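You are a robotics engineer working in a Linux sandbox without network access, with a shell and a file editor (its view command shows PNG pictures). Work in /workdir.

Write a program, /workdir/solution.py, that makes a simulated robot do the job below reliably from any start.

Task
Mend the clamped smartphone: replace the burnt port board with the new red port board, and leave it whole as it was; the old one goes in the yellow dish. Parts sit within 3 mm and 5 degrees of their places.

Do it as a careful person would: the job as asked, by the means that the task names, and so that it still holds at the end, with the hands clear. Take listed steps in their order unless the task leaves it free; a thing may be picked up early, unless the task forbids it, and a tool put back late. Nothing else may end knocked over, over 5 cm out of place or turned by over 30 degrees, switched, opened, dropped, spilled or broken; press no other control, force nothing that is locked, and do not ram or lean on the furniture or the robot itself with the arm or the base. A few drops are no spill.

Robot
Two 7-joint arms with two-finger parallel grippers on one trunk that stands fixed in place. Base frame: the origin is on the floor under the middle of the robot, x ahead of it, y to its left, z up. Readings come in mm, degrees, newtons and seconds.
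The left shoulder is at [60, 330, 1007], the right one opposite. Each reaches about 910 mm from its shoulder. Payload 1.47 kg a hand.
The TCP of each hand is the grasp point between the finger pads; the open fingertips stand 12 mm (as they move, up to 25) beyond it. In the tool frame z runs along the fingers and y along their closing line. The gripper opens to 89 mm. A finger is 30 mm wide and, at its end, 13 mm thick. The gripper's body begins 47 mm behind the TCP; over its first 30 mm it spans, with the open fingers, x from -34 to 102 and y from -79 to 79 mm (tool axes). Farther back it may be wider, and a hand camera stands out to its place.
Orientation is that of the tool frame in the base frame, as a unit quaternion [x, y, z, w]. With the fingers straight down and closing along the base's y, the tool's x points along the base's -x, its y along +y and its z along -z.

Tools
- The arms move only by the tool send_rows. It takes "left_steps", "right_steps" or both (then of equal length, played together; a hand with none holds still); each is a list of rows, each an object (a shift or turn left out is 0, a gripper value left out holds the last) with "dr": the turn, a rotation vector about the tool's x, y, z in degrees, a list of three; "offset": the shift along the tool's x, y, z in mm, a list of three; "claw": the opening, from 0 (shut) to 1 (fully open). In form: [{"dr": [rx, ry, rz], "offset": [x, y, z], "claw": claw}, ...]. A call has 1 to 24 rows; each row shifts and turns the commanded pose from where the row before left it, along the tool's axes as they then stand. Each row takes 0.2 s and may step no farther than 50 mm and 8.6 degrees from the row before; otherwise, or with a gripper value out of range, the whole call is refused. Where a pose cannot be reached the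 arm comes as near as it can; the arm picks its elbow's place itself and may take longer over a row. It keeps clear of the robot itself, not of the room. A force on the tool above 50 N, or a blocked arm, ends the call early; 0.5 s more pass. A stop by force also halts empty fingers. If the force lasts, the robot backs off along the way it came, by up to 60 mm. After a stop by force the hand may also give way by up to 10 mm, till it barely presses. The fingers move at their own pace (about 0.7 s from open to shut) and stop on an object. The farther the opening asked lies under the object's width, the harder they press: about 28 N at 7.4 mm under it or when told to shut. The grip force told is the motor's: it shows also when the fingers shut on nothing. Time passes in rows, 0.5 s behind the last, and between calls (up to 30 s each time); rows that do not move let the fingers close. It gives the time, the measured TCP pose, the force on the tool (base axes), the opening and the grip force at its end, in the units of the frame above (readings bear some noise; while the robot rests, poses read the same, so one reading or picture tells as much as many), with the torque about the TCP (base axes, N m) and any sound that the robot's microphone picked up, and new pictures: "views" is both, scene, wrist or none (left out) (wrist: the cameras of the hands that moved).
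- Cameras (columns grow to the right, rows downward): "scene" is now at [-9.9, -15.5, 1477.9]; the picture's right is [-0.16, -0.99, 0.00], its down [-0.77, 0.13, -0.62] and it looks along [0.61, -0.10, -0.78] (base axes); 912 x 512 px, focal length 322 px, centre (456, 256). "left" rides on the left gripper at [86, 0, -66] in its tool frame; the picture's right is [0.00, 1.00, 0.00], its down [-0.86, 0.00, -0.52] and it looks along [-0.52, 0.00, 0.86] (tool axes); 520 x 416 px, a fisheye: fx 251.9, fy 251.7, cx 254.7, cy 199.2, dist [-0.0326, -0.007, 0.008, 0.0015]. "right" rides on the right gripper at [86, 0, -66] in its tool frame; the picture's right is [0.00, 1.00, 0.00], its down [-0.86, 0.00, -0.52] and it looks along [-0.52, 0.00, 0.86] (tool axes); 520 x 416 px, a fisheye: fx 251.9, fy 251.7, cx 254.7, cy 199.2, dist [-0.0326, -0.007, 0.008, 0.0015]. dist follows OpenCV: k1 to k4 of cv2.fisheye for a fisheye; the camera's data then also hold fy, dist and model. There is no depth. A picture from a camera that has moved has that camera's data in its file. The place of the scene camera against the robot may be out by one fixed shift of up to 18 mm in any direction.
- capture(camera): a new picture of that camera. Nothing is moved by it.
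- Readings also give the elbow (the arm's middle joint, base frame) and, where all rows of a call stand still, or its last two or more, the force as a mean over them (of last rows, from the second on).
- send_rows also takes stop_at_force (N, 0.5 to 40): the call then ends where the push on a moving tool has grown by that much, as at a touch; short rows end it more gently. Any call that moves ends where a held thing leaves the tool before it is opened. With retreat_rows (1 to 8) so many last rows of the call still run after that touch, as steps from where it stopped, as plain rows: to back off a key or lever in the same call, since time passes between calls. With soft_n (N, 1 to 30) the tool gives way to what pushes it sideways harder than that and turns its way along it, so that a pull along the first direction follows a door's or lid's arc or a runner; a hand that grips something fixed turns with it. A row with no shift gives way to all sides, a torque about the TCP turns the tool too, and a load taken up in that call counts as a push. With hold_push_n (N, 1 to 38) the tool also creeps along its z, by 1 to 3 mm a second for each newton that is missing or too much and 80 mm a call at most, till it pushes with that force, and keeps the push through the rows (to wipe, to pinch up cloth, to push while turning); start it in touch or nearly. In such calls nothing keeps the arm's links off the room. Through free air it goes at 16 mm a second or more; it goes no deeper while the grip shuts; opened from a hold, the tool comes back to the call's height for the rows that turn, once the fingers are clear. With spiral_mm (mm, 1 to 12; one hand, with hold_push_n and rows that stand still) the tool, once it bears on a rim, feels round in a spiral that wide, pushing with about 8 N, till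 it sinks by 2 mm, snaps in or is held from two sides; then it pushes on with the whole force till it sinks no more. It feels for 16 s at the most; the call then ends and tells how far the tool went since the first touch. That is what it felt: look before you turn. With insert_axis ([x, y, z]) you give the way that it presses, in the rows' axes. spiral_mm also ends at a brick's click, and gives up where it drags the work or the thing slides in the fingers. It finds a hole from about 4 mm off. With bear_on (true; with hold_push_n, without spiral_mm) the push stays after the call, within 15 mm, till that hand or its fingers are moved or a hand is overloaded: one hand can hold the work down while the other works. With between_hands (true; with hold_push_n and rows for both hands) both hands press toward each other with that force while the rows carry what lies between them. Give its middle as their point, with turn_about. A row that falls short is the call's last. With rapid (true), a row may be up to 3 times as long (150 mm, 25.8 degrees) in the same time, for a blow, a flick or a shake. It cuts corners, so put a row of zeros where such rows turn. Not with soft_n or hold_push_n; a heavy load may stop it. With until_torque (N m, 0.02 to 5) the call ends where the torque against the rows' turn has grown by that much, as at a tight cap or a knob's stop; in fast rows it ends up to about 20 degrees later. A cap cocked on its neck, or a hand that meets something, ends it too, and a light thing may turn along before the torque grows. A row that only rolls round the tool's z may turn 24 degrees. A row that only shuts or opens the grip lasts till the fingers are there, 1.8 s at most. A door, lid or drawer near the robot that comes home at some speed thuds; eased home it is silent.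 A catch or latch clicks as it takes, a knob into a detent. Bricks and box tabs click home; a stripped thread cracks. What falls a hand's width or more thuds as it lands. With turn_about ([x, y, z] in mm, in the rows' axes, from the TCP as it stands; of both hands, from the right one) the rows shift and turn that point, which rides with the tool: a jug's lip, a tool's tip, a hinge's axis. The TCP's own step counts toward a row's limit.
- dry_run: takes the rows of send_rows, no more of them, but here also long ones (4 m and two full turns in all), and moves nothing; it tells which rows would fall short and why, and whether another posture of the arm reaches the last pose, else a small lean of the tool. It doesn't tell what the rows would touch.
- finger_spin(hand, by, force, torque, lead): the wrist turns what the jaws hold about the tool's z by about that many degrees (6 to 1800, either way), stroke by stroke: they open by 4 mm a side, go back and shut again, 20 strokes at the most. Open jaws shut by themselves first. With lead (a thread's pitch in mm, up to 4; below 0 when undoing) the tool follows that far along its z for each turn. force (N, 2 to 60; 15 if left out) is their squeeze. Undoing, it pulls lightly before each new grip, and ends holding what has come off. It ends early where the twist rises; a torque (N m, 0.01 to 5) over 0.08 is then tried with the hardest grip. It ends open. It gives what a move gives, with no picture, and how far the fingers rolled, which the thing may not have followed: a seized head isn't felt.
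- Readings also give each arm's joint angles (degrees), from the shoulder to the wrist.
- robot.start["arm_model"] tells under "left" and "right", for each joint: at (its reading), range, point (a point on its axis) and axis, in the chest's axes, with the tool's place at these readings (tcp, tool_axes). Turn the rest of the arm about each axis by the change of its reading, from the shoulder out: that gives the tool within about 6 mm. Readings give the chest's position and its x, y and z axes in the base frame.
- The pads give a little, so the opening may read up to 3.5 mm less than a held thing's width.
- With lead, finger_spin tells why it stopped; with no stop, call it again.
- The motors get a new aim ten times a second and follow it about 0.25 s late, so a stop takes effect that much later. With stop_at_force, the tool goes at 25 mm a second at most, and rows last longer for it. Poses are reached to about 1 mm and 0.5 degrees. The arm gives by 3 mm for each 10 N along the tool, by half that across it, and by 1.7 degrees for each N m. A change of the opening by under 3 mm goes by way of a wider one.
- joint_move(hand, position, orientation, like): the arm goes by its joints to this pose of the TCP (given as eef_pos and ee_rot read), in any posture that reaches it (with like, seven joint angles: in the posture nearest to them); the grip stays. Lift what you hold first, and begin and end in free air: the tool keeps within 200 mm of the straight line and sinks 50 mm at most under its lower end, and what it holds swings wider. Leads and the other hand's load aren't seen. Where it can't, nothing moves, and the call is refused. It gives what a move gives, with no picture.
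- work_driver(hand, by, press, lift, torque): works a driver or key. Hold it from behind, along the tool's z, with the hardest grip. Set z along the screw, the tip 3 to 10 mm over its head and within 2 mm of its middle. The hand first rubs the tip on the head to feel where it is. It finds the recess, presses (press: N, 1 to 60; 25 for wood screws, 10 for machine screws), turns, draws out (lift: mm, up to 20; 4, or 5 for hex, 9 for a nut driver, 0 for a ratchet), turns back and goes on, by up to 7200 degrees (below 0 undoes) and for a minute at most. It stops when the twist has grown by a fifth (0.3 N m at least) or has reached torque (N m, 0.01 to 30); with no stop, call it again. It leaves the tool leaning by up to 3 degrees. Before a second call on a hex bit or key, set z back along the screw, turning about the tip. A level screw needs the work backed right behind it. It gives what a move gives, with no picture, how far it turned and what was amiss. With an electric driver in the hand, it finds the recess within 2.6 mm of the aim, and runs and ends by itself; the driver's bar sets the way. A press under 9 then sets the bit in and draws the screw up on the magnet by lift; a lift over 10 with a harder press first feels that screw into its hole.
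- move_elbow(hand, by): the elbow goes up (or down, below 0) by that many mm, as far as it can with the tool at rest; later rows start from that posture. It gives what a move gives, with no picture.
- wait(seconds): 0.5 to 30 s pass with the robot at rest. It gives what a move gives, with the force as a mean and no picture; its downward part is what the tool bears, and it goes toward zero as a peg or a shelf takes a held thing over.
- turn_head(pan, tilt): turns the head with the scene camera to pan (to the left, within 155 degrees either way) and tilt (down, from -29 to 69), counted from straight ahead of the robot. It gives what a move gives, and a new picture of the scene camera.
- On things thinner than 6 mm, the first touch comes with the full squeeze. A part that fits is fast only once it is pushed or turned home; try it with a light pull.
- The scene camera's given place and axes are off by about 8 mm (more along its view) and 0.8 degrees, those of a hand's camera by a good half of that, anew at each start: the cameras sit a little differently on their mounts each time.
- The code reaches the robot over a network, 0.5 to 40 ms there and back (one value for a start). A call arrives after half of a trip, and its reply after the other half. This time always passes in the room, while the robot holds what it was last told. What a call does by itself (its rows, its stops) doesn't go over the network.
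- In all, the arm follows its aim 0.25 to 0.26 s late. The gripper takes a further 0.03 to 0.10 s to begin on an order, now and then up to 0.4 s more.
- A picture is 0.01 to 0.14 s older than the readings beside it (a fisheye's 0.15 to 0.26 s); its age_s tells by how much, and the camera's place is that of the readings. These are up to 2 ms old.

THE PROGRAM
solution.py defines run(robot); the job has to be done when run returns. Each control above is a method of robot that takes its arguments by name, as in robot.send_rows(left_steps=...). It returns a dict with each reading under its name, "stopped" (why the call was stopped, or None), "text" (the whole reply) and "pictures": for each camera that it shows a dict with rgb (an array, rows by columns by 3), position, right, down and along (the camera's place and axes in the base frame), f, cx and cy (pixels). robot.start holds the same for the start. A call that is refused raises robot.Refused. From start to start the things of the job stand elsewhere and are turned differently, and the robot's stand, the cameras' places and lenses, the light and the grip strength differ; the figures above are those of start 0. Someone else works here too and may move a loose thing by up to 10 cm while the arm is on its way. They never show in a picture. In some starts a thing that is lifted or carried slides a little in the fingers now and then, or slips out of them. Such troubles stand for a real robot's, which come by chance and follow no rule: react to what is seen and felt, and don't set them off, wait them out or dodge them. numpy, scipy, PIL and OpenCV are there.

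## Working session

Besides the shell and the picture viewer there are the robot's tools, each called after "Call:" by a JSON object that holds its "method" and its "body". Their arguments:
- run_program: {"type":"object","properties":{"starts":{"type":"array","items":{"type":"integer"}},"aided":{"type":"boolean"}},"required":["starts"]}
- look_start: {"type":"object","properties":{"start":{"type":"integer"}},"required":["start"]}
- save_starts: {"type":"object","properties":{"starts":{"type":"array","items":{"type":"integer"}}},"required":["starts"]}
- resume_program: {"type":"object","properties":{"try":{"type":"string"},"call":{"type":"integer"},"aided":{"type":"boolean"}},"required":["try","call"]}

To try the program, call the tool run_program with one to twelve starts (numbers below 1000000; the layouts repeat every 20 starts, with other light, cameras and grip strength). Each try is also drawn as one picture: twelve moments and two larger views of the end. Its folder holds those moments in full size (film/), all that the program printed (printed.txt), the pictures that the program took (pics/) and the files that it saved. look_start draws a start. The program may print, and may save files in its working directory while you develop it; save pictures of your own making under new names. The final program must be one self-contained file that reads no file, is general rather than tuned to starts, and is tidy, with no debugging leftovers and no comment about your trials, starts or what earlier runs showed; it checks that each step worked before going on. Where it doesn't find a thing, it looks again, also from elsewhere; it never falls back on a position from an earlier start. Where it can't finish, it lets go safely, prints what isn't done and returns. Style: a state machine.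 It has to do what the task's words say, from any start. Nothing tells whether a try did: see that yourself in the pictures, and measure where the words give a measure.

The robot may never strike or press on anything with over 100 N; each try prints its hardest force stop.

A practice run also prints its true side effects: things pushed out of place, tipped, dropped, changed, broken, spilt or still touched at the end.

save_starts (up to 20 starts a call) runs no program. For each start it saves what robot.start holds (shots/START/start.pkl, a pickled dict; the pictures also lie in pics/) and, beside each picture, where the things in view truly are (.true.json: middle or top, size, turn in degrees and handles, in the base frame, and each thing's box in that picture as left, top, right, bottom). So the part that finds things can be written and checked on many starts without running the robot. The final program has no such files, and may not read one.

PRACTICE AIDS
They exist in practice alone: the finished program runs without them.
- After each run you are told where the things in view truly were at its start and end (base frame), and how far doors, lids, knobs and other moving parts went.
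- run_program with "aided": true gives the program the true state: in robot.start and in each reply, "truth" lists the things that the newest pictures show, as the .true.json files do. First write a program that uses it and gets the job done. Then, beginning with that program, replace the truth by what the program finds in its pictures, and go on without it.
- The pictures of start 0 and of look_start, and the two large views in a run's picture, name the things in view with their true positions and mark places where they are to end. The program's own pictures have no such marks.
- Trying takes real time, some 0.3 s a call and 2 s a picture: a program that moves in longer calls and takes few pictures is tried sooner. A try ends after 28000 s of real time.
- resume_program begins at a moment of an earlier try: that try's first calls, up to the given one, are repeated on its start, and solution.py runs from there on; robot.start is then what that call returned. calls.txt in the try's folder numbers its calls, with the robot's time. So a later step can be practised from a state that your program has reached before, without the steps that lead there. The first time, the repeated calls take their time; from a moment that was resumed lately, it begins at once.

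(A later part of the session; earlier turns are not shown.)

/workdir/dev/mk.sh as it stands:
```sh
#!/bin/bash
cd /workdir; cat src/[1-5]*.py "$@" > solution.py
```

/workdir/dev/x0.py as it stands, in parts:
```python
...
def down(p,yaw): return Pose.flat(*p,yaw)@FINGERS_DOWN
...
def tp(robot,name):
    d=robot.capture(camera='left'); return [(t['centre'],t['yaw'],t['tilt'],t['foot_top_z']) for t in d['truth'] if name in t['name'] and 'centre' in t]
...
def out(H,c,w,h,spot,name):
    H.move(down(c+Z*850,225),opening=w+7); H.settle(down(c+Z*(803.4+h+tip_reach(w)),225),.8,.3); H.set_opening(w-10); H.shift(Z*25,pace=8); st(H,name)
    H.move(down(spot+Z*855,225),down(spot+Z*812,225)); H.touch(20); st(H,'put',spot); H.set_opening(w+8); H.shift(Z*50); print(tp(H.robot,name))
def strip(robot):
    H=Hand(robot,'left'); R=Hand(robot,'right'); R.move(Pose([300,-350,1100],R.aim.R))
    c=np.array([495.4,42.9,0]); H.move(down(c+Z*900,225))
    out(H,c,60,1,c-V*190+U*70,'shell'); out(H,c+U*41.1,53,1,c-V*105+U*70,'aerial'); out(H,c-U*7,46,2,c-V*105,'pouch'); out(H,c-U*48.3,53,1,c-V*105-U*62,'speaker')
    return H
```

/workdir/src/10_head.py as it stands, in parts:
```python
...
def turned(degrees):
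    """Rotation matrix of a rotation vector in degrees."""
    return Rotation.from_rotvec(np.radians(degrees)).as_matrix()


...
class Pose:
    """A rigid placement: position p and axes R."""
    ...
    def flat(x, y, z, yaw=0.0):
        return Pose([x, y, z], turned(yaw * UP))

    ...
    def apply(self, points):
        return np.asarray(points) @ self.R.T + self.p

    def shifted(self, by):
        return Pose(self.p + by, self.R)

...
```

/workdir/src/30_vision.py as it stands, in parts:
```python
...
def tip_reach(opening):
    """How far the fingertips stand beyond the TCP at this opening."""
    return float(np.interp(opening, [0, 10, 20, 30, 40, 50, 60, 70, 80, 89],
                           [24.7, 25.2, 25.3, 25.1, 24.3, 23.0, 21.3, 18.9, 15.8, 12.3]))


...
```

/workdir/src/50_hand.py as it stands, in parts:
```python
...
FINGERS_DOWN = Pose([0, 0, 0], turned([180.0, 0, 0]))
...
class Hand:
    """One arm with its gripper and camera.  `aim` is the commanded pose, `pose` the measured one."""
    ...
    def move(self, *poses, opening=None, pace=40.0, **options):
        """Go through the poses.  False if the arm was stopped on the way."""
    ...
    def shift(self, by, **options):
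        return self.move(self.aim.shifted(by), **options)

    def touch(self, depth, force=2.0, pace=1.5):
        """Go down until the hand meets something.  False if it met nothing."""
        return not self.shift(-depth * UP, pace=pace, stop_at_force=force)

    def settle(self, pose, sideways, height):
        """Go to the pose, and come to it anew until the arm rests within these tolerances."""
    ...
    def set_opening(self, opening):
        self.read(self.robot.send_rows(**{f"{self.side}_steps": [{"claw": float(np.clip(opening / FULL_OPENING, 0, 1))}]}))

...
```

View /workdir/pics/a.png

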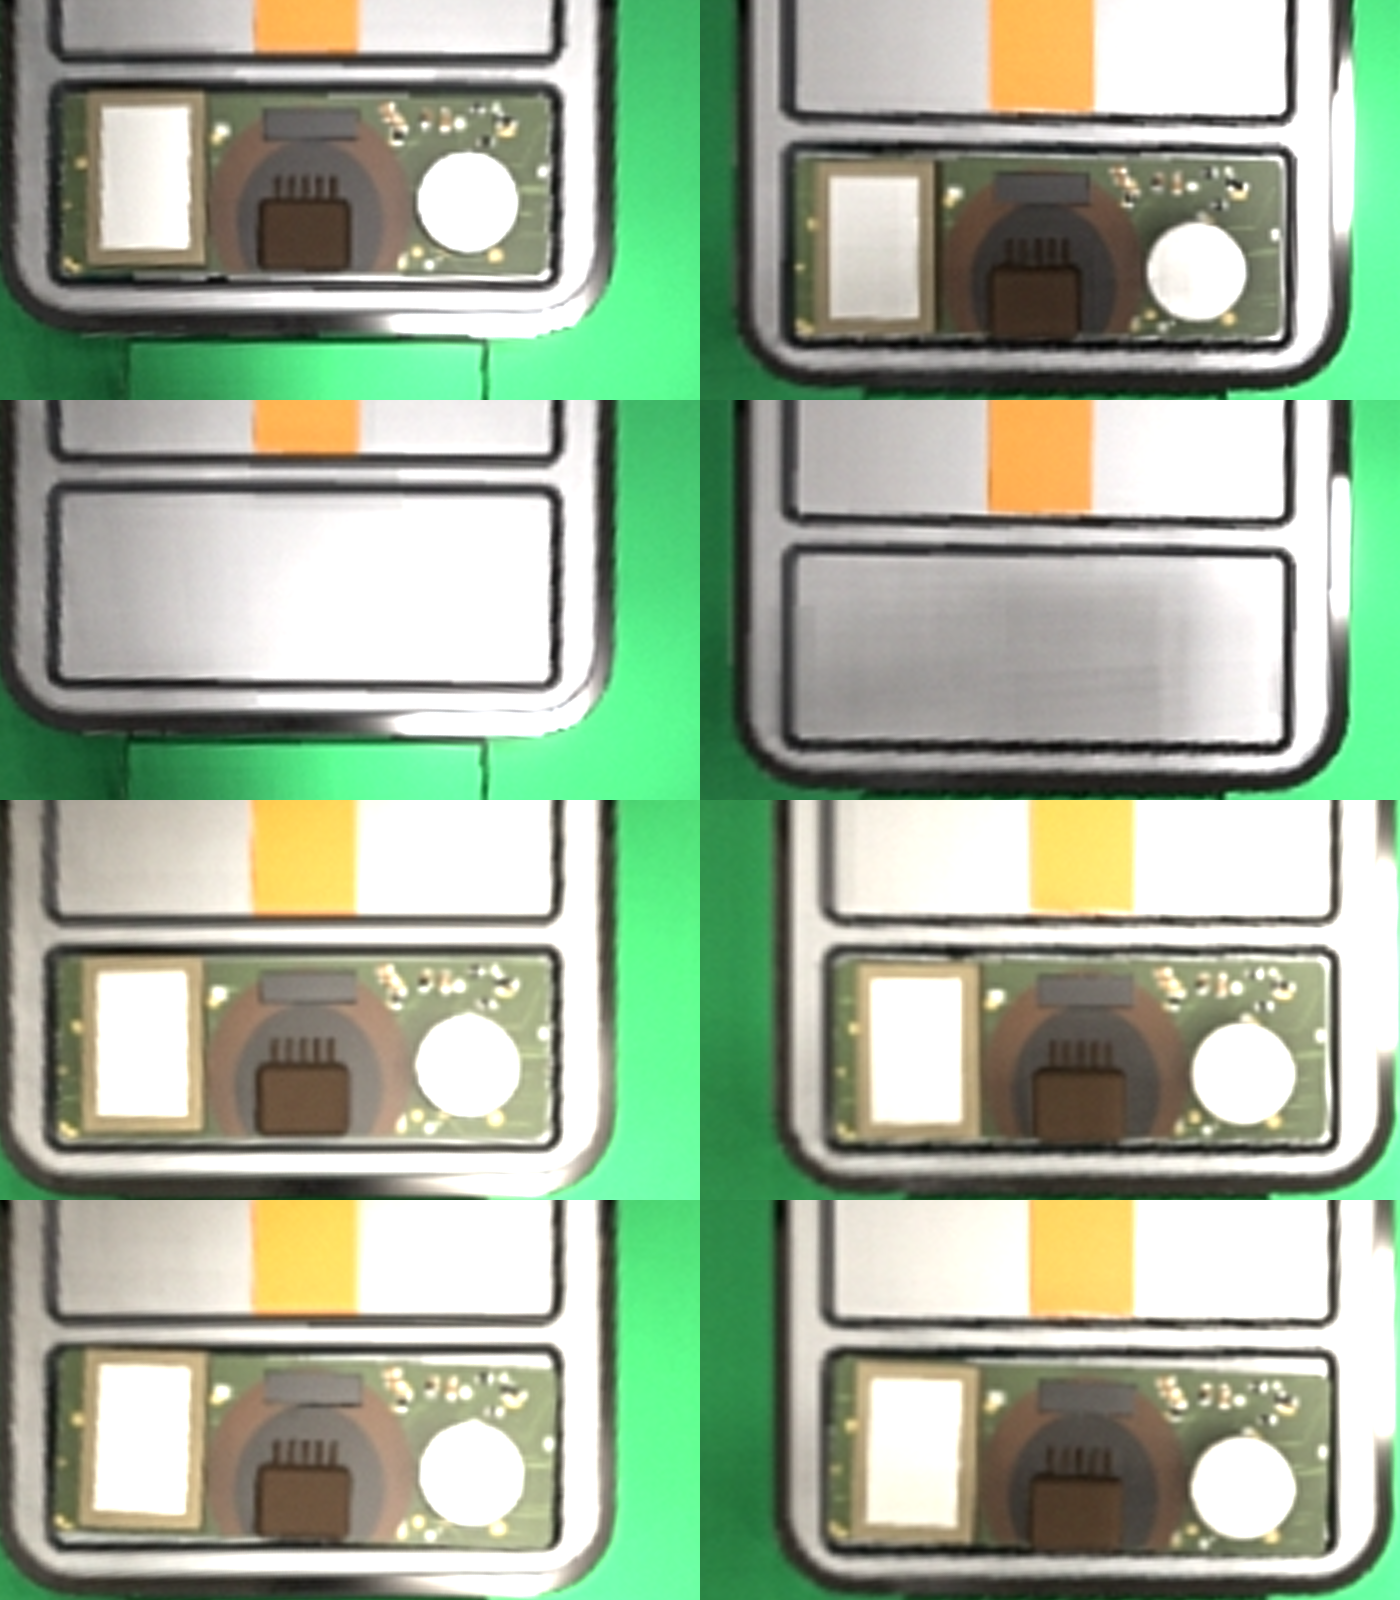

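```bash
cd /workdir; cat > dev/x4.py <<'EOF'
import time
def pecks(H,name,n,up=5):
    ref=Pose(H.pose.p,H.aim.R); o=[]; H.heard=[]
    for i in range(n):
        H.move(ref.shifted(Z*(up+2)),pace=3); H.heard=[]; H.touch(up+5,2,1.0)
        e=(H.pose.p-ref.p)@np.array([V,U,Z]).T; o.append(f'({e[0]:.1f},{e[1]:.1f},{e[2]:.1f}){"".join(h[0].upper() for h in H.heard)}')
        if i>=n-4 and H.heard[-1:]==['snap']: break
    print(name,H.opening,' '.join(o))
def out2(H,c,w,h,spot,name,up=5):
    H.move(down(c+Z*850,225),opening=w+7); H.settle(down(c+Z*(803.4+h+tip_reach(w)),225),.5,.3); H.set_opening(w-10); pecks(H,name,12,up); H.shift(Z*25,pace=8)
    H.move(down(spot+Z*855,225),down(spot+Z*812,225)); H.touch(20); H.set_opening(w+8); H.shift(Z*50)
def run(robot):
    H=Hand(robot,'left'); R=Hand(robot,'right'); R.move(Pose([300,-350,1100],R.aim.R))
    c=np.array([495.4,42.9,0]); H.move(down(c+Z*900,225))
    out2(H,c,60,1,c-V*190+U*70,'shell',9); out2(H,c+U*41.1,53,1.3,c-V*105+U*70,'aerial'); out2(H,c-U*7,46,2,c-V*105,'pouch'); out2(H,c-U*48.3,53,1.2,c-V*105-U*62,'speaker')
    c=c-U*49
    rng=np.random.default_rng(int(time.time()*1000))
    for k in range(8):
        op,dx,ask=20,rng.choice([-5,-12]),rng.choice([12,9])
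        p=c+V*dx-U*0.5
        H.move(down(p+Z*845,315),opening=op)
        for i in range(6):
            H.move(down(p+Z*(803.4+5.5+tip_reach(op)),315)); H.touch(8,1.5,1.0); h=H.tip_height-803.4
            if 1.15<h<1.7: break
        else: continue
        H.set_opening(ask); print('dx',dx,'ask',ask,'tries',i+1,f'h {h:.2f} -> {H.tip_height-803.4:.2f}','w',H.opening,'gf',H.reply['left_grasp_force'],end=' ')
        ref=Pose(H.pose.p,H.aim.R); H.shift(Z*6,pace=2); print('lift',H.opening,H.reply['left_grasp_force'],end=' ')
        if H.opening>15.3:
            for i in range(12):
                H.heard=[]; H.touch(8,2,1.0); e=(H.pose.p-ref.p)@np.array([V,U,Z]).T; print(f'({e[0]:.1f},{e[1]:.1f},{e[2]:.1f}){"".join(h[0].upper() for h in H.heard)}',end=' ')
                if e[2]<.7: break
                H.move(ref.shifted(Z*5))
        H.set_opening(op+2); H.shift(Z*12); H.set_opening(0); H.heard=[]; H.touch(16,4,1.0); print('press',f'{H.tip_height-803.4:.2f}',H.heard); H.shift(Z*12); t=tp(robot,'burnt')
        if t and t[0][3][0]!=803 and t[0][3][0]!=804: print(t); break
EOF
dev/mk.sh dev/x0.py dev/x4.py
```

```text
(no output)
```

Call:
{"method": "run_program", "body": {"starts": [0,20,40], "aided": true}}

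```text
start 0: the program ran to its end; ended at 238 s after 161 calls; force stops 0; side effects: none; picture: runs/020_start0/film.png
truly, at the start (base frame, mm): red port board middle [578.0, -41.0, 794.0], turned -26.0 degrees; back shell middle [495.0, 43.0, 807.0], turned -45.0 degrees; yellow dish top [651.0, -134.0, 784.0], turned -45.0 degrees; felt cleaning pad middle [587.0, 220.0, 788.0]; board rest middle [578.0, -41.0, 786.0], turned -26.0 degrees; white parts tray middle [693.0, 128.0, 790.0], turned -45.0 degrees; yellow dish middle [651.0, -134.0, 791.0], turned -45.0 degrees; steel tweezers middle [768.0, 81.0, 784.0], turned 50.0 degrees; tweezer leg middle [756.0, 71.0, 784.0], turned to -0.0 degrees (shut 0.0, open 4.0)
truly, at the end (base frame, mm): red port board middle [578.0, -41.0, 794.0], turned -26.0 degrees; speaker module middle [377.0, 73.0, 782.0], turned -45.0 degrees; pouch battery middle [420.0, 118.0, 783.0], turned -45.0 degrees; aerial frame middle [470.0, 165.0, 783.0], turned -45.0 degrees; back shell middle [410.0, 227.0, 784.0], turned -45.0 degrees; burnt port board middle [460.0, 8.0, 807.0], turned -43.0 degrees; yellow dish top [651.0, -134.0, 784.0], turned -45.0 degrees; board rest middle [578.0, -41.0, 786.0], turned -26.0 degrees; felt cleaning pad middle [587.0, 220.0, 788.0]; yellow dish middle [651.0, -134.0, 791.0], turned -45.0 degrees; white parts tray middle [693.0, 128.0, 790.0], turned -45.0 degrees; charging board middle [845.0, -59.0, 788.0], turned -37.0 degrees; red scrap tray middle [799.0, 262.0, 800.0], turned -45.0 degrees; fitted battery middle [877.0, -16.0, 788.0], turned -37.0 degrees; open phone middle [884.0, -7.0, 787.0], turned -37.0 degrees
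truly, parts that move: tweezer leg turns from 0 (shut) to 4 (open) degrees: -0 at the start, -0 to -0 on the way, -0 at the end
shell 60.2 (-0.1,0.1,-0.2)S (-0.0,0.3,-0.3)S (-0.0,0.1,-0.1)S (-0.2,0.2,-0.3)S (0.1,0.1,0.2)S (-0.0,0.1,-0.3)S (-0.0,0.1,-0.3)S (-0.1,0.2,-0.1)S (-0.2,0.2,-0.2)S
aerial 53.1 (-0.1,-0.2,0.3)S (0.1,-0.1,0.1)S (0.1,0.1,0.3)S (0.0,0.0,0.1)S (-0.1,-0.1,0.3)S (0.3,0.3,0.5)S (0.1,-0.2,0.3)S (0.1,-0.0,0.3)S (0.1,-0.1,0.2)S
pouch 46.0 (0.1,0.3,0.0)S (0.4,0.1,0.3)S (-0.1,0.2,-0.1)S (0.2,0.4,-0.1)S (0.0,-1.4,1.2) (0.1,0.4,0.0)S (0.1,0.3,1.1) (0.1,0.2,0.0)S (0.1,-1.3,1.0) (-0.4,1.4,1.2) (0.3,0.1,0.0)S
speaker 53.2 (0.7,-0.6,1.3) (-0.1,0.5,0.0)S (0.1,0.1,1.0) (0.1,0.4,-0.3)S (0.1,-0.3,0.4) (0.8,-0.5,1.2) (-0.1,0.3,0.0)S (-0.3,0.4,-0.2)S (-0.3,0.3,0.2)S
dx -12 ask 9 tries 1 h 1.51 -> 3.49 w 8.3 gf 0.0 lift 8.8 0.0 press 3.30 []
dx -5 ask 9 tries 1 h 1.30 -> 3.21 w 7.9 gf 0.1 lift 7.9 0.3 press 4.20 []
dx -12 ask 12 tries 1 h 1.50 -> 3.18 w 12.5 gf 0.6 lift 11.9 0.2 press 4.60 []
[([460.0, 8.0, 807.0], -43.0, 0, [805.0, 808.0])]

start 20: the program ran to its end; ended at 205 s after 128 calls; force stops 0; side effects: none; picture: runs/020_start20/film.png
truly, at the start (base frame, mm): red port board middle [578.0, -41.0, 794.0], turned -26.0 degrees; back shell middle [495.0, 43.0, 807.0], turned -45.0 degrees; yellow dish top [651.0, -134.0, 784.0], turned -45.0 degrees; felt cleaning pad middle [587.0, 220.0, 788.0]; yellow dish middle [651.0, -134.0, 791.0], turned -45.0 degrees; board rest middle [578.0, -41.0, 786.0], turned -26.0 degrees
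truly, at the end (base frame, mm): red port board middle [578.0, -41.0, 794.0], turned -26.0 degrees; speaker module middle [376.0, 72.0, 782.0], turned -45.0 degrees; pouch battery middle [421.0, 117.0, 783.0], turned -45.0 degrees; aerial frame middle [468.0, 168.0, 783.0], turned -45.0 degrees; back shell middle [410.0, 227.0, 784.0], turned -45.0 degrees; burnt port board middle [460.0, 8.0, 807.0], turned -45.0 degrees; yellow dish top [651.0, -134.0, 784.0], turned -45.0 degrees; board rest middle [578.0, -41.0, 786.0], turned -26.0 degrees; yellow dish middle [651.0, -134.0, 791.0], turned -45.0 degrees; felt cleaning pad middle [587.0, 220.0, 788.0]; white parts tray middle [693.0, 128.0, 790.0], turned -45.0 degrees; charging board middle [845.0, -59.0, 788.0], turned -37.0 degrees; red scrap tray middle [799.0, 262.0, 800.0], turned -45.0 degrees; open phone middle [884.0, -7.0, 787.0], turned -37.0 degrees
truly, parts that move: tweezer leg turns from 0 (shut) to 4 (open) degrees: -0 at the start, -0 to -0 on the way, -0 at the end
shell 59.9 (0.1,0.1,0.0)S (0.1,0.1,-0.1)S (0.0,0.0,0.0)S (0.1,-0.1,0.0)S (0.2,0.1,0.0)S (0.1,0.1,0.1)S (0.4,0.1,0.0)S (0.3,0.3,-0.2)S (-0.1,-0.1,0.0)S
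aerial 52.9 (-0.0,-0.1,-1.2)S (0.1,-0.1,0.2) (0.1,-0.3,0.1) (-0.1,0.1,-0.8)S (-0.0,-0.1,-1.1)S (0.1,-0.3,-1.2)S (0.1,-0.1,-1.1)S (0.1,-0.1,-1.0)S (0.1,-0.1,-0.9)S
pouch 46.0 (-0.0,0.1,-0.1)S (-0.1,0.1,-0.2)S (0.0,0.0,-0.3)S (-0.0,0.1,0.0)S (-0.0,0.1,0.0)S (-0.1,-0.8,0.9) (-0.0,0.3,0.0)S (-0.0,0.1,1.0) (0.2,-0.1,0.1)S
speaker 53.2 (0.4,0.1,0.0)S (0.1,0.1,0.0)S (0.4,0.5,0.3)S (0.1,0.1,0.0)S (-0.4,-0.6,1.1) (0.3,0.3,0.0)S (0.1,0.3,0.1)S (-1.0,-0.3,1.3) (0.1,0.5,0.1)S
dx -5 ask 12 tries 1 h 1.31 -> 4.36 w 14.2 gf 0.0 lift 11.7 0.2 press 6.80 []
[([460.0, 8.0, 807.0], -45.0, 0, [805.0, 808.0])]

start 40: the program ran to its end; ended at 227 s after 161 calls; force stops 0; side effects: none; picture: runs/020_start40/film.png
truly, at the start (base frame, mm): red port board middle [578.0, -41.0, 794.0], turned -26.0 degrees; back shell middle [495.0, 43.0, 807.0], turned -45.0 degrees; yellow dish top [651.0, -134.0, 784.0], turned -45.0 degrees; felt cleaning pad middle [587.0, 220.0, 788.0]; board rest middle [578.0, -41.0, 786.0], turned -26.0 degrees; yellow dish middle [651.0, -134.0, 791.0], turned -45.0 degrees; white parts tray middle [693.0, 128.0, 790.0], turned -45.0 degrees; red scrap tray middle [799.0, 262.0, 800.0], turned -45.0 degrees; tweezer leg middle [756.0, 71.0, 784.0], turned to -0.0 degrees (shut 0.0, open 4.0); steel tweezers middle [768.0, 81.0, 784.0], turned 50.0 degrees
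truly, at the end (base frame, mm): red port board middle [578.0, -41.0, 794.0], turned -26.0 degrees; speaker module middle [376.0, 74.0, 782.0], turned -45.0 degrees; pouch battery middle [421.0, 116.0, 783.0], turned -45.0 degrees; aerial frame middle [472.0, 166.0, 783.0], turned -45.0 degrees; back shell middle [411.0, 227.0, 784.0], turned -45.0 degrees; burnt port board middle [460.0, 8.0, 807.0], turned -47.0 degrees; yellow dish top [651.0, -134.0, 784.0], turned -45.0 degrees; board rest middle [578.0, -41.0, 786.0], turned -26.0 degrees; yellow dish middle [651.0, -134.0, 791.0], turned -45.0 degrees; felt cleaning pad middle [587.0, 220.0, 788.0]; white parts tray middle [693.0, 128.0, 790.0], turned -45.0 degrees; charging board middle [845.0, -59.0, 788.0], turned -37.0 degrees; fitted battery middle [877.0, -16.0, 788.0], turned -37.0 degrees; red scrap tray middle [799.0, 262.0, 800.0], turned -45.0 degrees; open phone middle [884.0, -7.0, 787.0], turned -37.0 degrees
truly, parts that move: tweezer leg turns from 0 (shut) to 4 (open) degrees: -0 at the start, -0 to -0 on the way, -0 at the end
shell 60.0 (-1.1,0.4,1.0) (-0.1,-0.2,0.1)S (1.3,0.4,1.6) (-0.0,-0.1,-0.1)S (0.1,-0.2,0.0)S (0.1,-0.2,-0.3)S (-0.2,-0.2,0.0)S (0.1,-0.1,-0.2)S (-0.1,-0.1,-0.2)S
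aerial 53.0 (0.4,0.1,0.9) (-0.1,-0.1,-0.1)S (-0.1,-0.1,-0.1)S (0.4,-0.0,1.2) (-0.1,-0.3,-0.1)S (0.1,0.0,0.0)S (0.1,0.0,-0.1)S (0.5,0.1,1.4) (0.1,-0.1,0.1)S
pouch 46.0 (-0.5,-1.1,1.2) (-0.2,0.1,1.1) (-0.2,0.1,1.3) (-0.2,-0.1,1.0) (-0.3,-0.1,1.3) (0.6,-0.4,1.1) (-0.1,0.1,0.2)S (-0.4,0.2,1.3) (-0.2,0.1,0.0)S
speaker 53.2 (0.6,-0.0,1.3) (-0.4,0.2,0.8) (-0.2,-0.2,0.3)S (0.1,-0.6,-0.1)S (-0.3,0.6,0.4)S (0.1,-0.3,-0.2)S (0.2,-0.4,0.1)S (0.0,-0.3,0.2)S (-0.1,0.5,0.4)S
dx -5 ask 12 tries 3 h 1.51 -> 3.28 w 12.2 gf 0.0 lift 12.5 0.0 press 3.80 []
dx -5 ask 12 tries 1 h 1.50 -> 3.27 w 12.7 gf 2.2 lift 11.9 0.1 press 4.20 []
[([460.0, 8.0, 807.0], -47.0, 0, [805.0, 808.0])]
```

```bash
cd /workdir; cat > dev/x5.py <<'EOF'
import time
def put_back(H,ref):
    for i in range(10):
        H.move(ref.shifted(Z*4.5)); H.heard=[]; H.touch(8,2,1.0); e=(H.pose.p-ref.p)@np.array([V,U,Z]).T
        if e[2]<.6: break
    print('back',i+1,H.heard,end=' ')
def run(robot):
    H=strip(robot); c=np.array([495.4,42.9,0])-U*49
    rng=np.random.default_rng(int(time.time()*1000))
    for k in range(12):
        op,dx,ask,pre,roll=20,rng.choice([-5,-12]),rng.choice([15,14]),rng.choice([0,1]),rng.choice([0,2.5])
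        p=c+V*dx-U*0.3
        def T(h): return Pose.flat(*(p+Z*(803.4+h)),315)@Pose([0,0,0],turned([roll,0,0]))@Pose([0,0,tip_reach(op)])@FINGERS_DOWN
        H.move(T(15),opening=op)
        for i in range(4):
            H.move(T(5.5)); H.touch(8,1.5,1.0); h=H.tip_height-803.4
            if h<1.7: break
        else: print('on top',h,tp(robot,'burnt')); break
        if pre: H.shift(-Z*pre)
        H.heard=[]; H.set_opening(ask); y=(H.pose.apply([0,0,25])-c)@U
        print('dx',dx,'ask',ask,'pre',pre,'roll',roll,f'y {y:.1f} h {h:.2f} -> {H.tip_height-803.4:.2f}','w',H.opening,'gf',H.reply['left_grasp_force'],H.heard,end=' ')
        ref=Pose(H.pose.p,H.aim.R); H.heard=[]; H.shift(Z*(6+pre),pace=1); H.move(H.aim); print('lift',H.opening,H.reply['left_grasp_force'],H.heard,end=' ')
        if H.reply['left_grasp_force']>2 and H.opening>15.6:
            print('HELD',end=' '); put_back(H,ref)
        H.set_opening(op+1); H.shift(Z*12); H.move(down(c-V*5+Z*(803.4+8+25),315),opening=0); H.set_opening(0); H.heard=[]; H.touch(10,3,1.0); print('press',f'{H.tip_height-803.4:.2f}',H.heard); h=H.tip_height-803.4; H.shift(Z*8)
        if not 3<h<3.9: print(tp(robot,'burnt')); break
EOF
sed -i 's/; st(H,name)$//; s/ st(H,.put.,spot);//; s/; print(tp(H.robot,name))//' dev/x0.py; dev/mk.sh dev/x0.py dev/x5.py
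```

```text
(no output)
```

Call:
{"method": "run_program", "body": {"starts": [0,20,40,60]}}

```text
start 0: the program crashed; ended at 116 s after 105 calls; force stops 0; side effects: none; picture: runs/021_start0/film.png
truly, at the start (base frame, mm): red port board middle [578.0, -41.0, 794.0], turned -26.0 degrees; back shell middle [495.0, 43.0, 807.0], turned -45.0 degrees; yellow dish top [651.0, -134.0, 784.0], turned -45.0 degrees; felt cleaning pad middle [587.0, 220.0, 788.0]; board rest middle [578.0, -41.0, 786.0], turned -26.0 degrees; white parts tray middle [693.0, 128.0, 790.0], turned -45.0 degrees; yellow dish middle [651.0, -134.0, 791.0], turned -45.0 degrees; steel tweezers middle [768.0, 81.0, 784.0], turned 50.0 degrees; tweezer leg middle [756.0, 71.0, 784.0], turned to -0.0 degrees (shut 0.0, open 4.0)
truly, at the end (base frame, mm): red port board middle [578.0, -41.0, 794.0], turned -26.0 degrees; speaker module middle [375.0, 72.0, 782.0], turned -45.0 degrees; pouch battery middle [421.0, 116.0, 783.0], turned -45.0 degrees; aerial frame middle [471.0, 167.0, 783.0], turned -45.0 degrees; back shell middle [410.0, 226.0, 784.0], turned -45.0 degrees; burnt port board middle [462.0, 11.0, 806.0], turned -42.0 degrees; yellow dish top [651.0, -134.0, 784.0], turned -45.0 degrees; board rest middle [578.0, -41.0, 786.0], turned -26.0 degrees; yellow dish middle [651.0, -134.0, 791.0], turned -45.0 degrees; felt cleaning pad middle [587.0, 220.0, 788.0]; white parts tray middle [693.0, 128.0, 790.0], turned -45.0 degrees; charging board middle [845.0, -59.0, 788.0], turned -37.0 degrees; fitted battery middle [877.0, -16.0, 788.0], turned -37.0 degrees; red scrap tray middle [799.0, 262.0, 800.0], turned -45.0 degrees; open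 phone middle [884.0, -7.0, 787.0], turned -37.0 degrees
truly, parts that move: tweezer leg turns from 0 (shut) to 4 (open) degrees: -0 at the start, -0 to -0 on the way, -0 at the end
dx -12 ask 15 pre 1 roll 0.0 y -0.6 h 1.40 -> 2.15 w 15.0 gf 0.6 ['pop'] lift 14.7 0.1 [] press 3.10 []
dx -12 ask 15 pre 1 roll 0.0 y -1.0 h 1.50 -> 1.74 w 16.1 gf 1.8 [] lift 14.7 0.1 [] press 3.40 []
dx -5 ask 14 pre 0 roll 0.0 y -0.4 h 1.30 -> 3.06 w 14.0 gf 0.2 [] lift 14.0 0.1 [] press 3.20 []
dx -12 ask 14 pre 1 roll 2.5 y -1.0 h 1.33 -> 2.18 w 14.8 gf 1.9 [] lift 14.2 0.1 [] press 4.20 []
Traceback (most recent call last):
  File "solution.py", line 574, in run
    if not 3<h<3.9: print(tp(robot,'burnt')); break
                          ~~^^^^^^^^^^^^^^^
  File "solution.py", line 539, in tp
    d=robot.capture(camera='left'); return [(t['centre'],t['yaw'],t['tilt'],t['foot_top_z']) for t in d['truth'] if name in t['name'] and 'centre' in t]
                                                                                                      ~^^^^^^^^^
KeyError: 'truth'

start 20: the program crashed; ended at 215 s after 194 calls; force stops 0; side effects: none; picture: runs/021_start20/film.png
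truly, at the start (base frame, mm): red port board middle [578.0, -41.0, 794.0], turned -26.0 degrees; back shell middle [495.0, 43.0, 807.0], turned -45.0 degrees; yellow dish top [651.0, -134.0, 784.0], turned -45.0 degrees; felt cleaning pad middle [587.0, 220.0, 788.0]; yellow dish middle [651.0, -134.0, 791.0], turned -45.0 degrees; board rest middle [578.0, -41.0, 786.0], turned -26.0 degrees
truly, at the end (base frame, mm): red port board middle [578.0, -41.0, 794.0], turned -26.0 degrees; speaker module middle [376.0, 72.0, 782.0], turned -45.0 degrees; pouch battery middle [422.0, 117.0, 783.0], turned -45.0 degrees; aerial frame middle [471.0, 165.0, 783.0], turned -45.0 degrees; back shell middle [410.0, 227.0, 784.0], turned -45.0 degrees; burnt port board middle [460.0, 8.0, 807.0], turned -48.0 degrees; yellow dish top [651.0, -134.0, 784.0], turned -45.0 degrees; board rest middle [578.0, -41.0, 786.0], turned -26.0 degrees; yellow dish middle [651.0, -134.0, 791.0], turned -45.0 degrees; felt cleaning pad middle [587.0, 220.0, 788.0]; white parts tray middle [693.0, 128.0, 790.0], turned -45.0 degrees; charging board middle [845.0, -59.0, 788.0], turned -37.0 degrees; fitted battery middle [877.0, -16.0, 788.0], turned -37.0 degrees; red scrap tray middle [799.0, 262.0, 800.0], turned -45.0 degrees; open phone middle [884.0, -7.0, 787.0], turned -37.0 degrees
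truly, parts that move: tweezer leg turns from 0 (shut) to 4 (open) degrees: -0 at the start, -0 to -0 on the way, -0 at the end
dx -5 ask 14 pre 1 roll 0.0 y -0.4 h 1.21 -> 1.04 w 16.3 gf 7.5 ['pop'] lift 16.3 7.5 [] HELD back 2 ['snap'] press 3.30 []
dx -12 ask 15 pre 0 roll 2.5 y -0.6 h 0.83 -> 2.37 w 15.4 gf 1.3 [] lift 14.9 0.1 [] press 3.50 ['snap']
dx -12 ask 15 pre 1 roll 2.5 y -1.4 h 0.92 -> 0.86 w 16.4 gf 3.6 ['pop'] lift 16.4 3.0 [] HELD back 1 ['snap'] press 3.50 []
dx -5 ask 14 pre 1 roll 2.5 y -1.5 h 1.03 -> 1.16 w 16.5 gf 7.3 ['pop'] lift 16.5 7.7 [] HELD back 1 [] press 3.50 ['snap']
dx -5 ask 14 pre 0 roll 2.5 y -0.2 h 0.83 -> 1.76 w 16.3 gf 7.8 ['pop'] lift 16.3 7.2 [] HELD back 1 [] press 3.30 ['snap']
dx -5 ask 14 pre 1 roll 0.0 y 0.2 h 1.40 -> 2.45 w 15.2 gf 2.4 ['pop'] lift 13.6 0.0 [] press 3.30 []
dx -12 ask 15 pre 1 roll 2.5 y -1.6 h 0.72 -> 1.06 w 16.5 gf 3.7 [] lift 16.5 3.5 [] HELD back 1 [] press 3.30 []
dx -12 ask 15 pre 0 roll 0.0 y -0.3 h 1.20 -> 1.44 w 16.5 gf 3.5 [] lift 14.7 0.0 [] press 3.30 []
dx -5 ask 15 pre 1 roll 2.5 y -1.3 h 1.03 -> 0.76 w 16.2 gf 6.0 [] lift 16.2 5.4 [] HELD back 2 [] press 3.50 []
dx -12 ask 14 pre 0 roll 2.5 y -1.1 h 0.73 -> 2.38 w 14.7 gf 2.4 [] lift 14.4 0.0 [] press 4.28 []
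Traceback (most recent call last):
  File "solution.py", line 574, in run
    if not 3<h<3.9: print(tp(robot,'burnt')); break
                          ~~^^^^^^^^^^^^^^^
  File "solution.py", line 539, in tp
    d=robot.capture(camera='left'); return [(t['centre'],t['yaw'],t['tilt'],t['foot_top_z']) for t in d['truth'] if name in t['name'] and 'centre' in t]
                                                                                                      ~^^^^^^^^^
KeyError: 'truth'

start 40: the program crashed; ended at 209 s after 188 calls; force stops 0; side effects: none; picture: runs/021_start40/film.png
truly, at the start (base frame, mm): red port board middle [578.0, -41.0, 794.0], turned -26.0 degrees; back shell middle [495.0, 43.0, 807.0], turned -45.0 degrees; yellow dish top [651.0, -134.0, 784.0], turned -45.0 degrees; felt cleaning pad middle [587.0, 220.0, 788.0]; board rest middle [578.0, -41.0, 786.0], turned -26.0 degrees; yellow dish middle [651.0, -134.0, 791.0], turned -45.0 degrees; white parts tray middle [693.0, 128.0, 790.0], turned -45.0 degrees; red scrap tray middle [799.0, 262.0, 800.0], turned -45.0 degrees; tweezer leg middle [756.0, 71.0, 784.0], turned to -0.0 degrees (shut 0.0, open 4.0); steel tweezers middle [768.0, 81.0, 784.0], turned 50.0 degrees
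truly, at the end (base frame, mm): red port board middle [578.0, -41.0, 794.0], turned -26.0 degrees; speaker module middle [377.0, 73.0, 782.0], turned -45.0 degrees; pouch battery middle [421.0, 116.0, 783.0], turned -45.0 degrees; aerial frame middle [469.0, 167.0, 783.0], turned -45.0 degrees; back shell middle [411.0, 227.0, 784.0], turned -45.0 degrees; burnt port board middle [460.0, 8.0, 807.0], turned -41.0 degrees; yellow dish top [651.0, -134.0, 784.0], turned -45.0 degrees; board rest middle [578.0, -41.0, 786.0], turned -26.0 degrees; yellow dish middle [651.0, -134.0, 791.0], turned -45.0 degrees; felt cleaning pad middle [587.0, 220.0, 788.0]; white parts tray middle [693.0, 128.0, 790.0], turned -45.0 degrees; charging board middle [845.0, -59.0, 788.0], turned -37.0 degrees; fitted battery middle [877.0, -16.0, 788.0], turned -37.0 degrees; red scrap tray middle [799.0, 262.0, 800.0], turned -45.0 degrees; open phone middle [884.0, -7.0, 787.0], turned -37.0 degrees
truly, parts that move: tweezer leg turns from 0 (shut) to 4 (open) degrees: -0 at the start, -0 to -0 on the way, -0 at the end
dx -12 ask 15 pre 1 roll 2.5 y -1.4 h 0.82 -> 1.16 w 16.4 gf 3.5 ['pop'] lift 16.4 3.3 [] HELD back 1 ['snap'] press 3.60 []
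dx -5 ask 14 pre 0 roll 2.5 y -1.2 h 0.93 -> 1.16 w 16.3 gf 6.2 ['pop'] lift 16.3 5.5 [] HELD back 1 ['snap'] press 3.59 []
dx -5 ask 15 pre 0 roll 2.5 y -1.1 h 0.73 -> 1.06 w 16.3 gf 4.2 ['pop'] lift 16.3 3.7 [] HELD back 1 [] press 3.40 ['snap']
dx -12 ask 15 pre 0 roll 2.5 y -1.0 h 1.53 -> 1.46 w 16.6 gf 2.6 [] lift 14.8 0.1 ['pop'] press 3.60 ['snap']
dx -12 ask 15 pre 0 roll 2.5 y -1.0 h 1.33 -> 2.26 w 15.9 gf 2.2 [] lift 14.8 0.0 [] press 3.50 []
dx -5 ask 15 pre 1 roll 0.0 y 1.2 h 1.00 -> 1.54 w 16.3 gf 3.3 ['pop'] lift 16.3 3.5 [] HELD back 1 [] press 3.50 ['snap']
dx -5 ask 15 pre 1 roll 0.0 y -0.6 h 1.30 -> 1.14 w 16.5 gf 3.5 ['pop'] lift 16.5 3.0 [] HELD back 2 ['snap'] press 3.40 []
dx -12 ask 15 pre 0 roll 0.0 y -0.9 h 1.50 -> 1.54 w 16.3 gf 3.5 [] lift 14.9 0.0 ['pop'] press 3.50 []
dx -5 ask 15 pre 0 roll 0.0 y -0.3 h 1.20 -> 1.34 w 16.1 gf 2.7 [] lift 16.1 3.6 [] HELD back 2 ['snap'] press 3.60 []
dx -12 ask 14 pre 1 roll 2.5 y -1.2 h 0.82 -> 1.06 w 16.3 gf 6.4 ['pop'] lift 16.3 5.4 [] HELD back 1 [] press 4.30 []
Traceback (most recent call last):
  File "solution.py", line 574, in run
    if not 3<h<3.9: print(tp(robot,'burnt')); break
                          ~~^^^^^^^^^^^^^^^
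  File "solution.py", line 539, in tp
    d=robot.capture(camera='left'); return [(t['centre'],t['yaw'],t['tilt'],t['foot_top_z']) for t in d['truth'] if name in t['name'] and 'centre' in t]
                                                                                                      ~^^^^^^^^^
KeyError: 'truth'

start 60: the program ran to its end; ended at 246 s after 216 calls; force stops 0; side effects: none; picture: runs/021_start60/film.png
truly, at the start (base frame, mm): red port board middle [578.0, -41.0, 794.0], turned -26.0 degrees; back shell middle [495.0, 43.0, 807.0], turned -45.0 degrees; yellow dish top [651.0, -134.0, 784.0], turned -45.0 degrees; board rest middle [578.0, -41.0, 786.0], turned -26.0 degrees; yellow dish middle [651.0, -134.0, 791.0], turned -45.0 degrees; felt cleaning pad middle [587.0, 220.0, 788.0]
truly, at the end (base frame, mm): red port board middle [578.0, -41.0, 794.0], turned -26.0 degrees; speaker module middle [377.0, 74.0, 782.0], turned -45.0 degrees; pouch battery middle [421.0, 117.0, 783.0], turned -45.0 degrees; aerial frame middle [471.0, 166.0, 783.0], turned -45.0 degrees; back shell middle [410.0, 225.0, 784.0], turned -45.0 degrees; burnt port board middle [460.0, 8.0, 805.0], turned -45.0 degrees; yellow dish top [651.0, -134.0, 784.0], turned -45.0 degrees; board rest middle [578.0, -41.0, 786.0], turned -26.0 degrees; yellow dish middle [651.0, -134.0, 791.0], turned -45.0 degrees; felt cleaning pad middle [587.0, 220.0, 788.0]; white parts tray middle [693.0, 128.0, 790.0], turned -45.0 degrees; steel tweezers middle [768.0, 81.0, 784.0], turned 50.0 degrees; tweezer leg middle [756.0, 71.0, 784.0], turned to -0.0 degrees (shut 0.0, open 4.0); precision screwdriver middle [831.0, 47.0, 788.0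], turned 39.0 degrees; charging board middle [845.0, -59.0, 788.0], turned -37.0 degrees; fitted battery middle [877.0, -16.0, 788.0], turned -37.0 degrees
truly, parts that move: tweezer leg turns from 0 (shut) to 4 (open) degrees: -0 at the start, -0 to -0 on the way, -0 at the end
dx -5 ask 14 pre 1 roll 0.0 y -0.6 h 1.21 -> 1.04 w 16.5 gf 6.1 ['pop'] lift 16.5 6.5 [] HELD back 1 ['snap'] press 3.30 []
dx -12 ask 14 pre 0 roll 2.5 y -0.1 h 0.82 -> 1.56 w 16.4 gf 7.4 ['pop'] lift 16.4 7.6 [] HELD back 1 [] press 3.70 ['snap']
dx -5 ask 14 pre 1 roll 2.5 y -1.0 h 1.53 -> 2.78 w 14.0 gf 3.7 [] lift 14.0 0.0 [] press 3.20 []
dx -5 ask 14 pre 0 roll 2.5 y -0.3 h 0.92 -> 1.46 w 16.4 gf 8.0 [] lift 16.4 7.1 [] HELD back 1 [] press 3.30 ['snap']
dx -12 ask 14 pre 1 roll 2.5 y -1.8 h 0.82 -> 0.95 w 16.4 gf 8.0 ['pop'] lift 16.4 7.8 [] HELD back 1 [] press 3.60 ['snap']
dx -5 ask 15 pre 1 roll 0.0 y -1.0 h 1.50 -> 1.34 w 16.4 gf 4.1 [] lift 16.4 4.0 ['pop'] HELD back 1 ['snap'] press 3.50 []
dx -12 ask 14 pre 0 roll 2.5 y -2.8 h 0.73 -> 4.01 w 8.2 gf 9.0 ['pop'] lift 14.4 0.0 ['snap'] press 3.50 []
dx -5 ask 14 pre 0 roll 0.0 y -0.8 h 1.50 -> 1.44 w 16.3 gf 7.5 ['pop'] lift 14.3 0.0 [] press 3.60 ['snap']
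dx -5 ask 15 pre 1 roll 0.0 y -0.4 h 1.40 -> 1.33 w 16.7 gf 4.6 ['pop'] lift 16.7 4.8 [] HELD back 1 [] press 3.30 []
dx -12 ask 14 pre 1 roll 0.0 y -0.0 h 1.40 -> 3.06 w 14.0 gf 3.6 [] lift 14.0 0.0 [] press 3.40 ['snap']
dx -5 ask 15 pre 1 roll 2.5 y -1.2 h 0.72 -> 1.35 w 16.5 gf 5.0 ['pop'] lift 16.5 4.6 [] HELD back 2 [] press 3.40 []
dx -12 ask 14 pre 0 roll 2.5 y 0.1 h 1.03 -> 1.86 w 16.4 gf 8.4 [] lift 16.4 8.1 [] HELD back 1 [] press 3.00 []
```

```bash
cd /workdir; python3 -c "
import pickle,numpy as np,json
np.set_printoptions(precision=1,suppress=True,linewidth=200)
s=pickle.load(open('shots/0/start.pkl','rb')); m=s['arm_model']['left']; print(s.keys())
print(json.dumps(m)[:1500])
for i in range(20):
    s=pickle.load(open(f'shots/{i}/start.pkl','rb'))
    T={t['name']:t for c in ('scene','left','right') for t in json.load(open(f'shots/{i}/pics/000_{c}.true.json'))['things'] if 'centre' in t}
    print(i,T['back shell']['centre'][:2],s['left_eef_pos'],s['right_eef_pos'],s['left_joint angles'][:4],s['chest position'],end='\n')
"
```

```text
dict_keys(['stopped', 'text', 'time_s', 'left_eef_pos', 'left_ee_rot', 'left_ft_force', 'left_wrist_torque', 'left_grip_width', 'left_grasp_force', 'left_joint angles', 'left_elbow', 'right_eef_pos', 'right_ee_rot', 'right_ft_force', 'right_wrist_torque', 'right_grip_width', 'right_grasp_force', 'right_joint angles', 'right_elbow', 'chest position', 'chest axes', 'head pan, tilt', 'pictures', 'arm_model'])
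{"at": [94.16, -23.17, -56.3, 111.44, -19.29, 82.36, -137.19], "range": [[-175.0, 175.0], [-116.0, 118.0], [-175.0, 175.0], [-3.0, 181.0], [-175.0, 175.0], [-95.0, 178.0], [-175.0, 175.0]], "point": [[60.0, 330.0, 0.0], [60.0, 330.0, 0.0], [68.4, 445.0, 269.4], [110.0, 415.1, 280.8], [383.6, 196.7, 307.8], [383.6, 196.7, 307.8], [439.4, 145.1, 210.8]], "axis": [[0.0, 0.0, -1.0], [0.9974, -0.0726, 0.0], [-0.0285, -0.3923, -0.9194], [0.6089, 0.7226, -0.3273], [-0.7274, 0.6732, 0.1329], [0.6792, 0.7339, 0.0001], [-0.0002, 0.0, 1.0]], "slides": [false, false, false, false, false, false, false], "tcp": [439.5, 145.1, 61.0], "tool_axes": [[-1.0, -0.0004, -0.0002], [-0.0004, 1.0, 0.0], [0.0002, 0.0, -1.0]]}
0 [495.0, 43.0] [439.4, 145.1, 1068.1] [373.2, -118.8, 1103.9] [94.2, -23.2, -56.3, 111.4] [0.0, -0.0, 1007.1]
1 [601.0, 149.0] [339.0, 195.9, 1118.5] [376.2, -108.5, 1093.8] [65.3, -36.6, -25.8, 120.2] [-0.1, 0.0, 1007.0]
2 [530.0, 78.0] [391.6, 246.4, 1044.7] [378.4, -101.3, 1070.8] [46.8, -30.3, -25.6, 129.2] [-0.0, -0.0, 1007.0]
3 [530.0, 148.0] [473.5, 369.2, 1084.7] [373.8, -116.9, 1077.6] [87.2, -47.1, -60.7, 107.3] [0.1, -0.0, 1007.0]
4 [601.0, 149.0] [329.9, 211.2, 1125.8] [386.2, -64.5, 1127.9] [47.6, -35.6, -15.3, 121.0] [-0.0, 0.1, 1007.1]
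5 [495.0, 43.0] [409.2, 216.7, 1107.8] [376.0, -110.1, 1120.1] [91.1, -40.1, -48.5, 112.7] [0.1, 0.1, 1007.0]
6 [495.0, 42.0] [411.7, 211.3, 1049.2] [364.1, -144.1, 1117.1] [70.9, -29.9, -41.2, 123.5] [-0.0, -0.1, 1007.0]
7 [495.0, 113.0] [456.8, 277.2, 1102.4] [446.3, -122.6, 1030.9] [95.6, -44.5, -57.2, 107.3] [-0.0, -0.2, 1007.0]
8 [495.0, 113.0] [448.0, 291.5, 1090.6] [380.7, -92.6, 1061.8] [92.7, -47.7, -55.5, 111.1] [-0.1, 0.1, 1006.9]
9 [530.0, 78.0] [418.8, 197.1, 1114.1] [370.2, -128.0, 1072.7] [94.3, -36.1, -51.0, 109.2] [-0.0, -0.0, 1007.0]
10 [495.0, 113.0] [413.2, 208.6, 1115.4] [380.4, -93.2, 1114.7] [92.4, -38.1, -49.3, 110.3] [-0.1, -0.1, 1007.2]
11 [566.0, 113.0] [397.2, 237.4, 1038.9] [383.5, -79.0, 1109.3] [46.4, -28.2, -24.9, 129.0] [0.2, -0.2, 1007.0]
12 [530.0, 78.0] [426.3, 253.0, 1087.0] [422.6, -188.9, 1043.7] [70.3, -30.9, -43.7, 116.4] [-0.2, -0.1, 1006.9]
13 [530.0, 149.0] [401.1, 231.0, 1079.5] [386.9, -60.8, 1050.0] [65.3, -31.7, -36.5, 120.9] [-0.2, 0.3, 1007.1]
14 [495.0, 42.0] [412.3, 210.5, 1047.7] [360.1, -154.1, 1087.9] [70.9, -29.7, -41.3, 123.6] [0.1, 0.1, 1007.0]
15 [566.0, 113.0] [403.8, 226.1, 1042.0] [453.9, -91.0, 1047.7] [30.5, -23.9, -11.3, 127.3] [0.0, -0.0, 1006.9]
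16 [495.0, 113.0] [380.4, 263.7, 1067.7] [385.9, -65.9, 1091.9] [46.0, -33.6, -25.3, 127.4] [-0.1, -0.1, 1006.9]
17 [460.0, 78.0] [415.1, 204.5, 1080.2] [360.0, -153.9, 1108.6] [57.2, -23.5, -30.1, 117.9] [0.0, -0.1, 1007.0]
18 [566.0, 113.0] [396.2, 239.1, 1060.8] [375.0, -112.9, 1076.5] [45.9, -28.4, -24.0, 125.7] [-0.0, 0.0, 1007.0]
19 [460.0, 78.0] [421.7, 190.7, 1079.1] [425.6, -181.5, 1069.6] [72.5, -24.9, -40.9, 115.9] [-0.1, -0.1, 1007.1]
```

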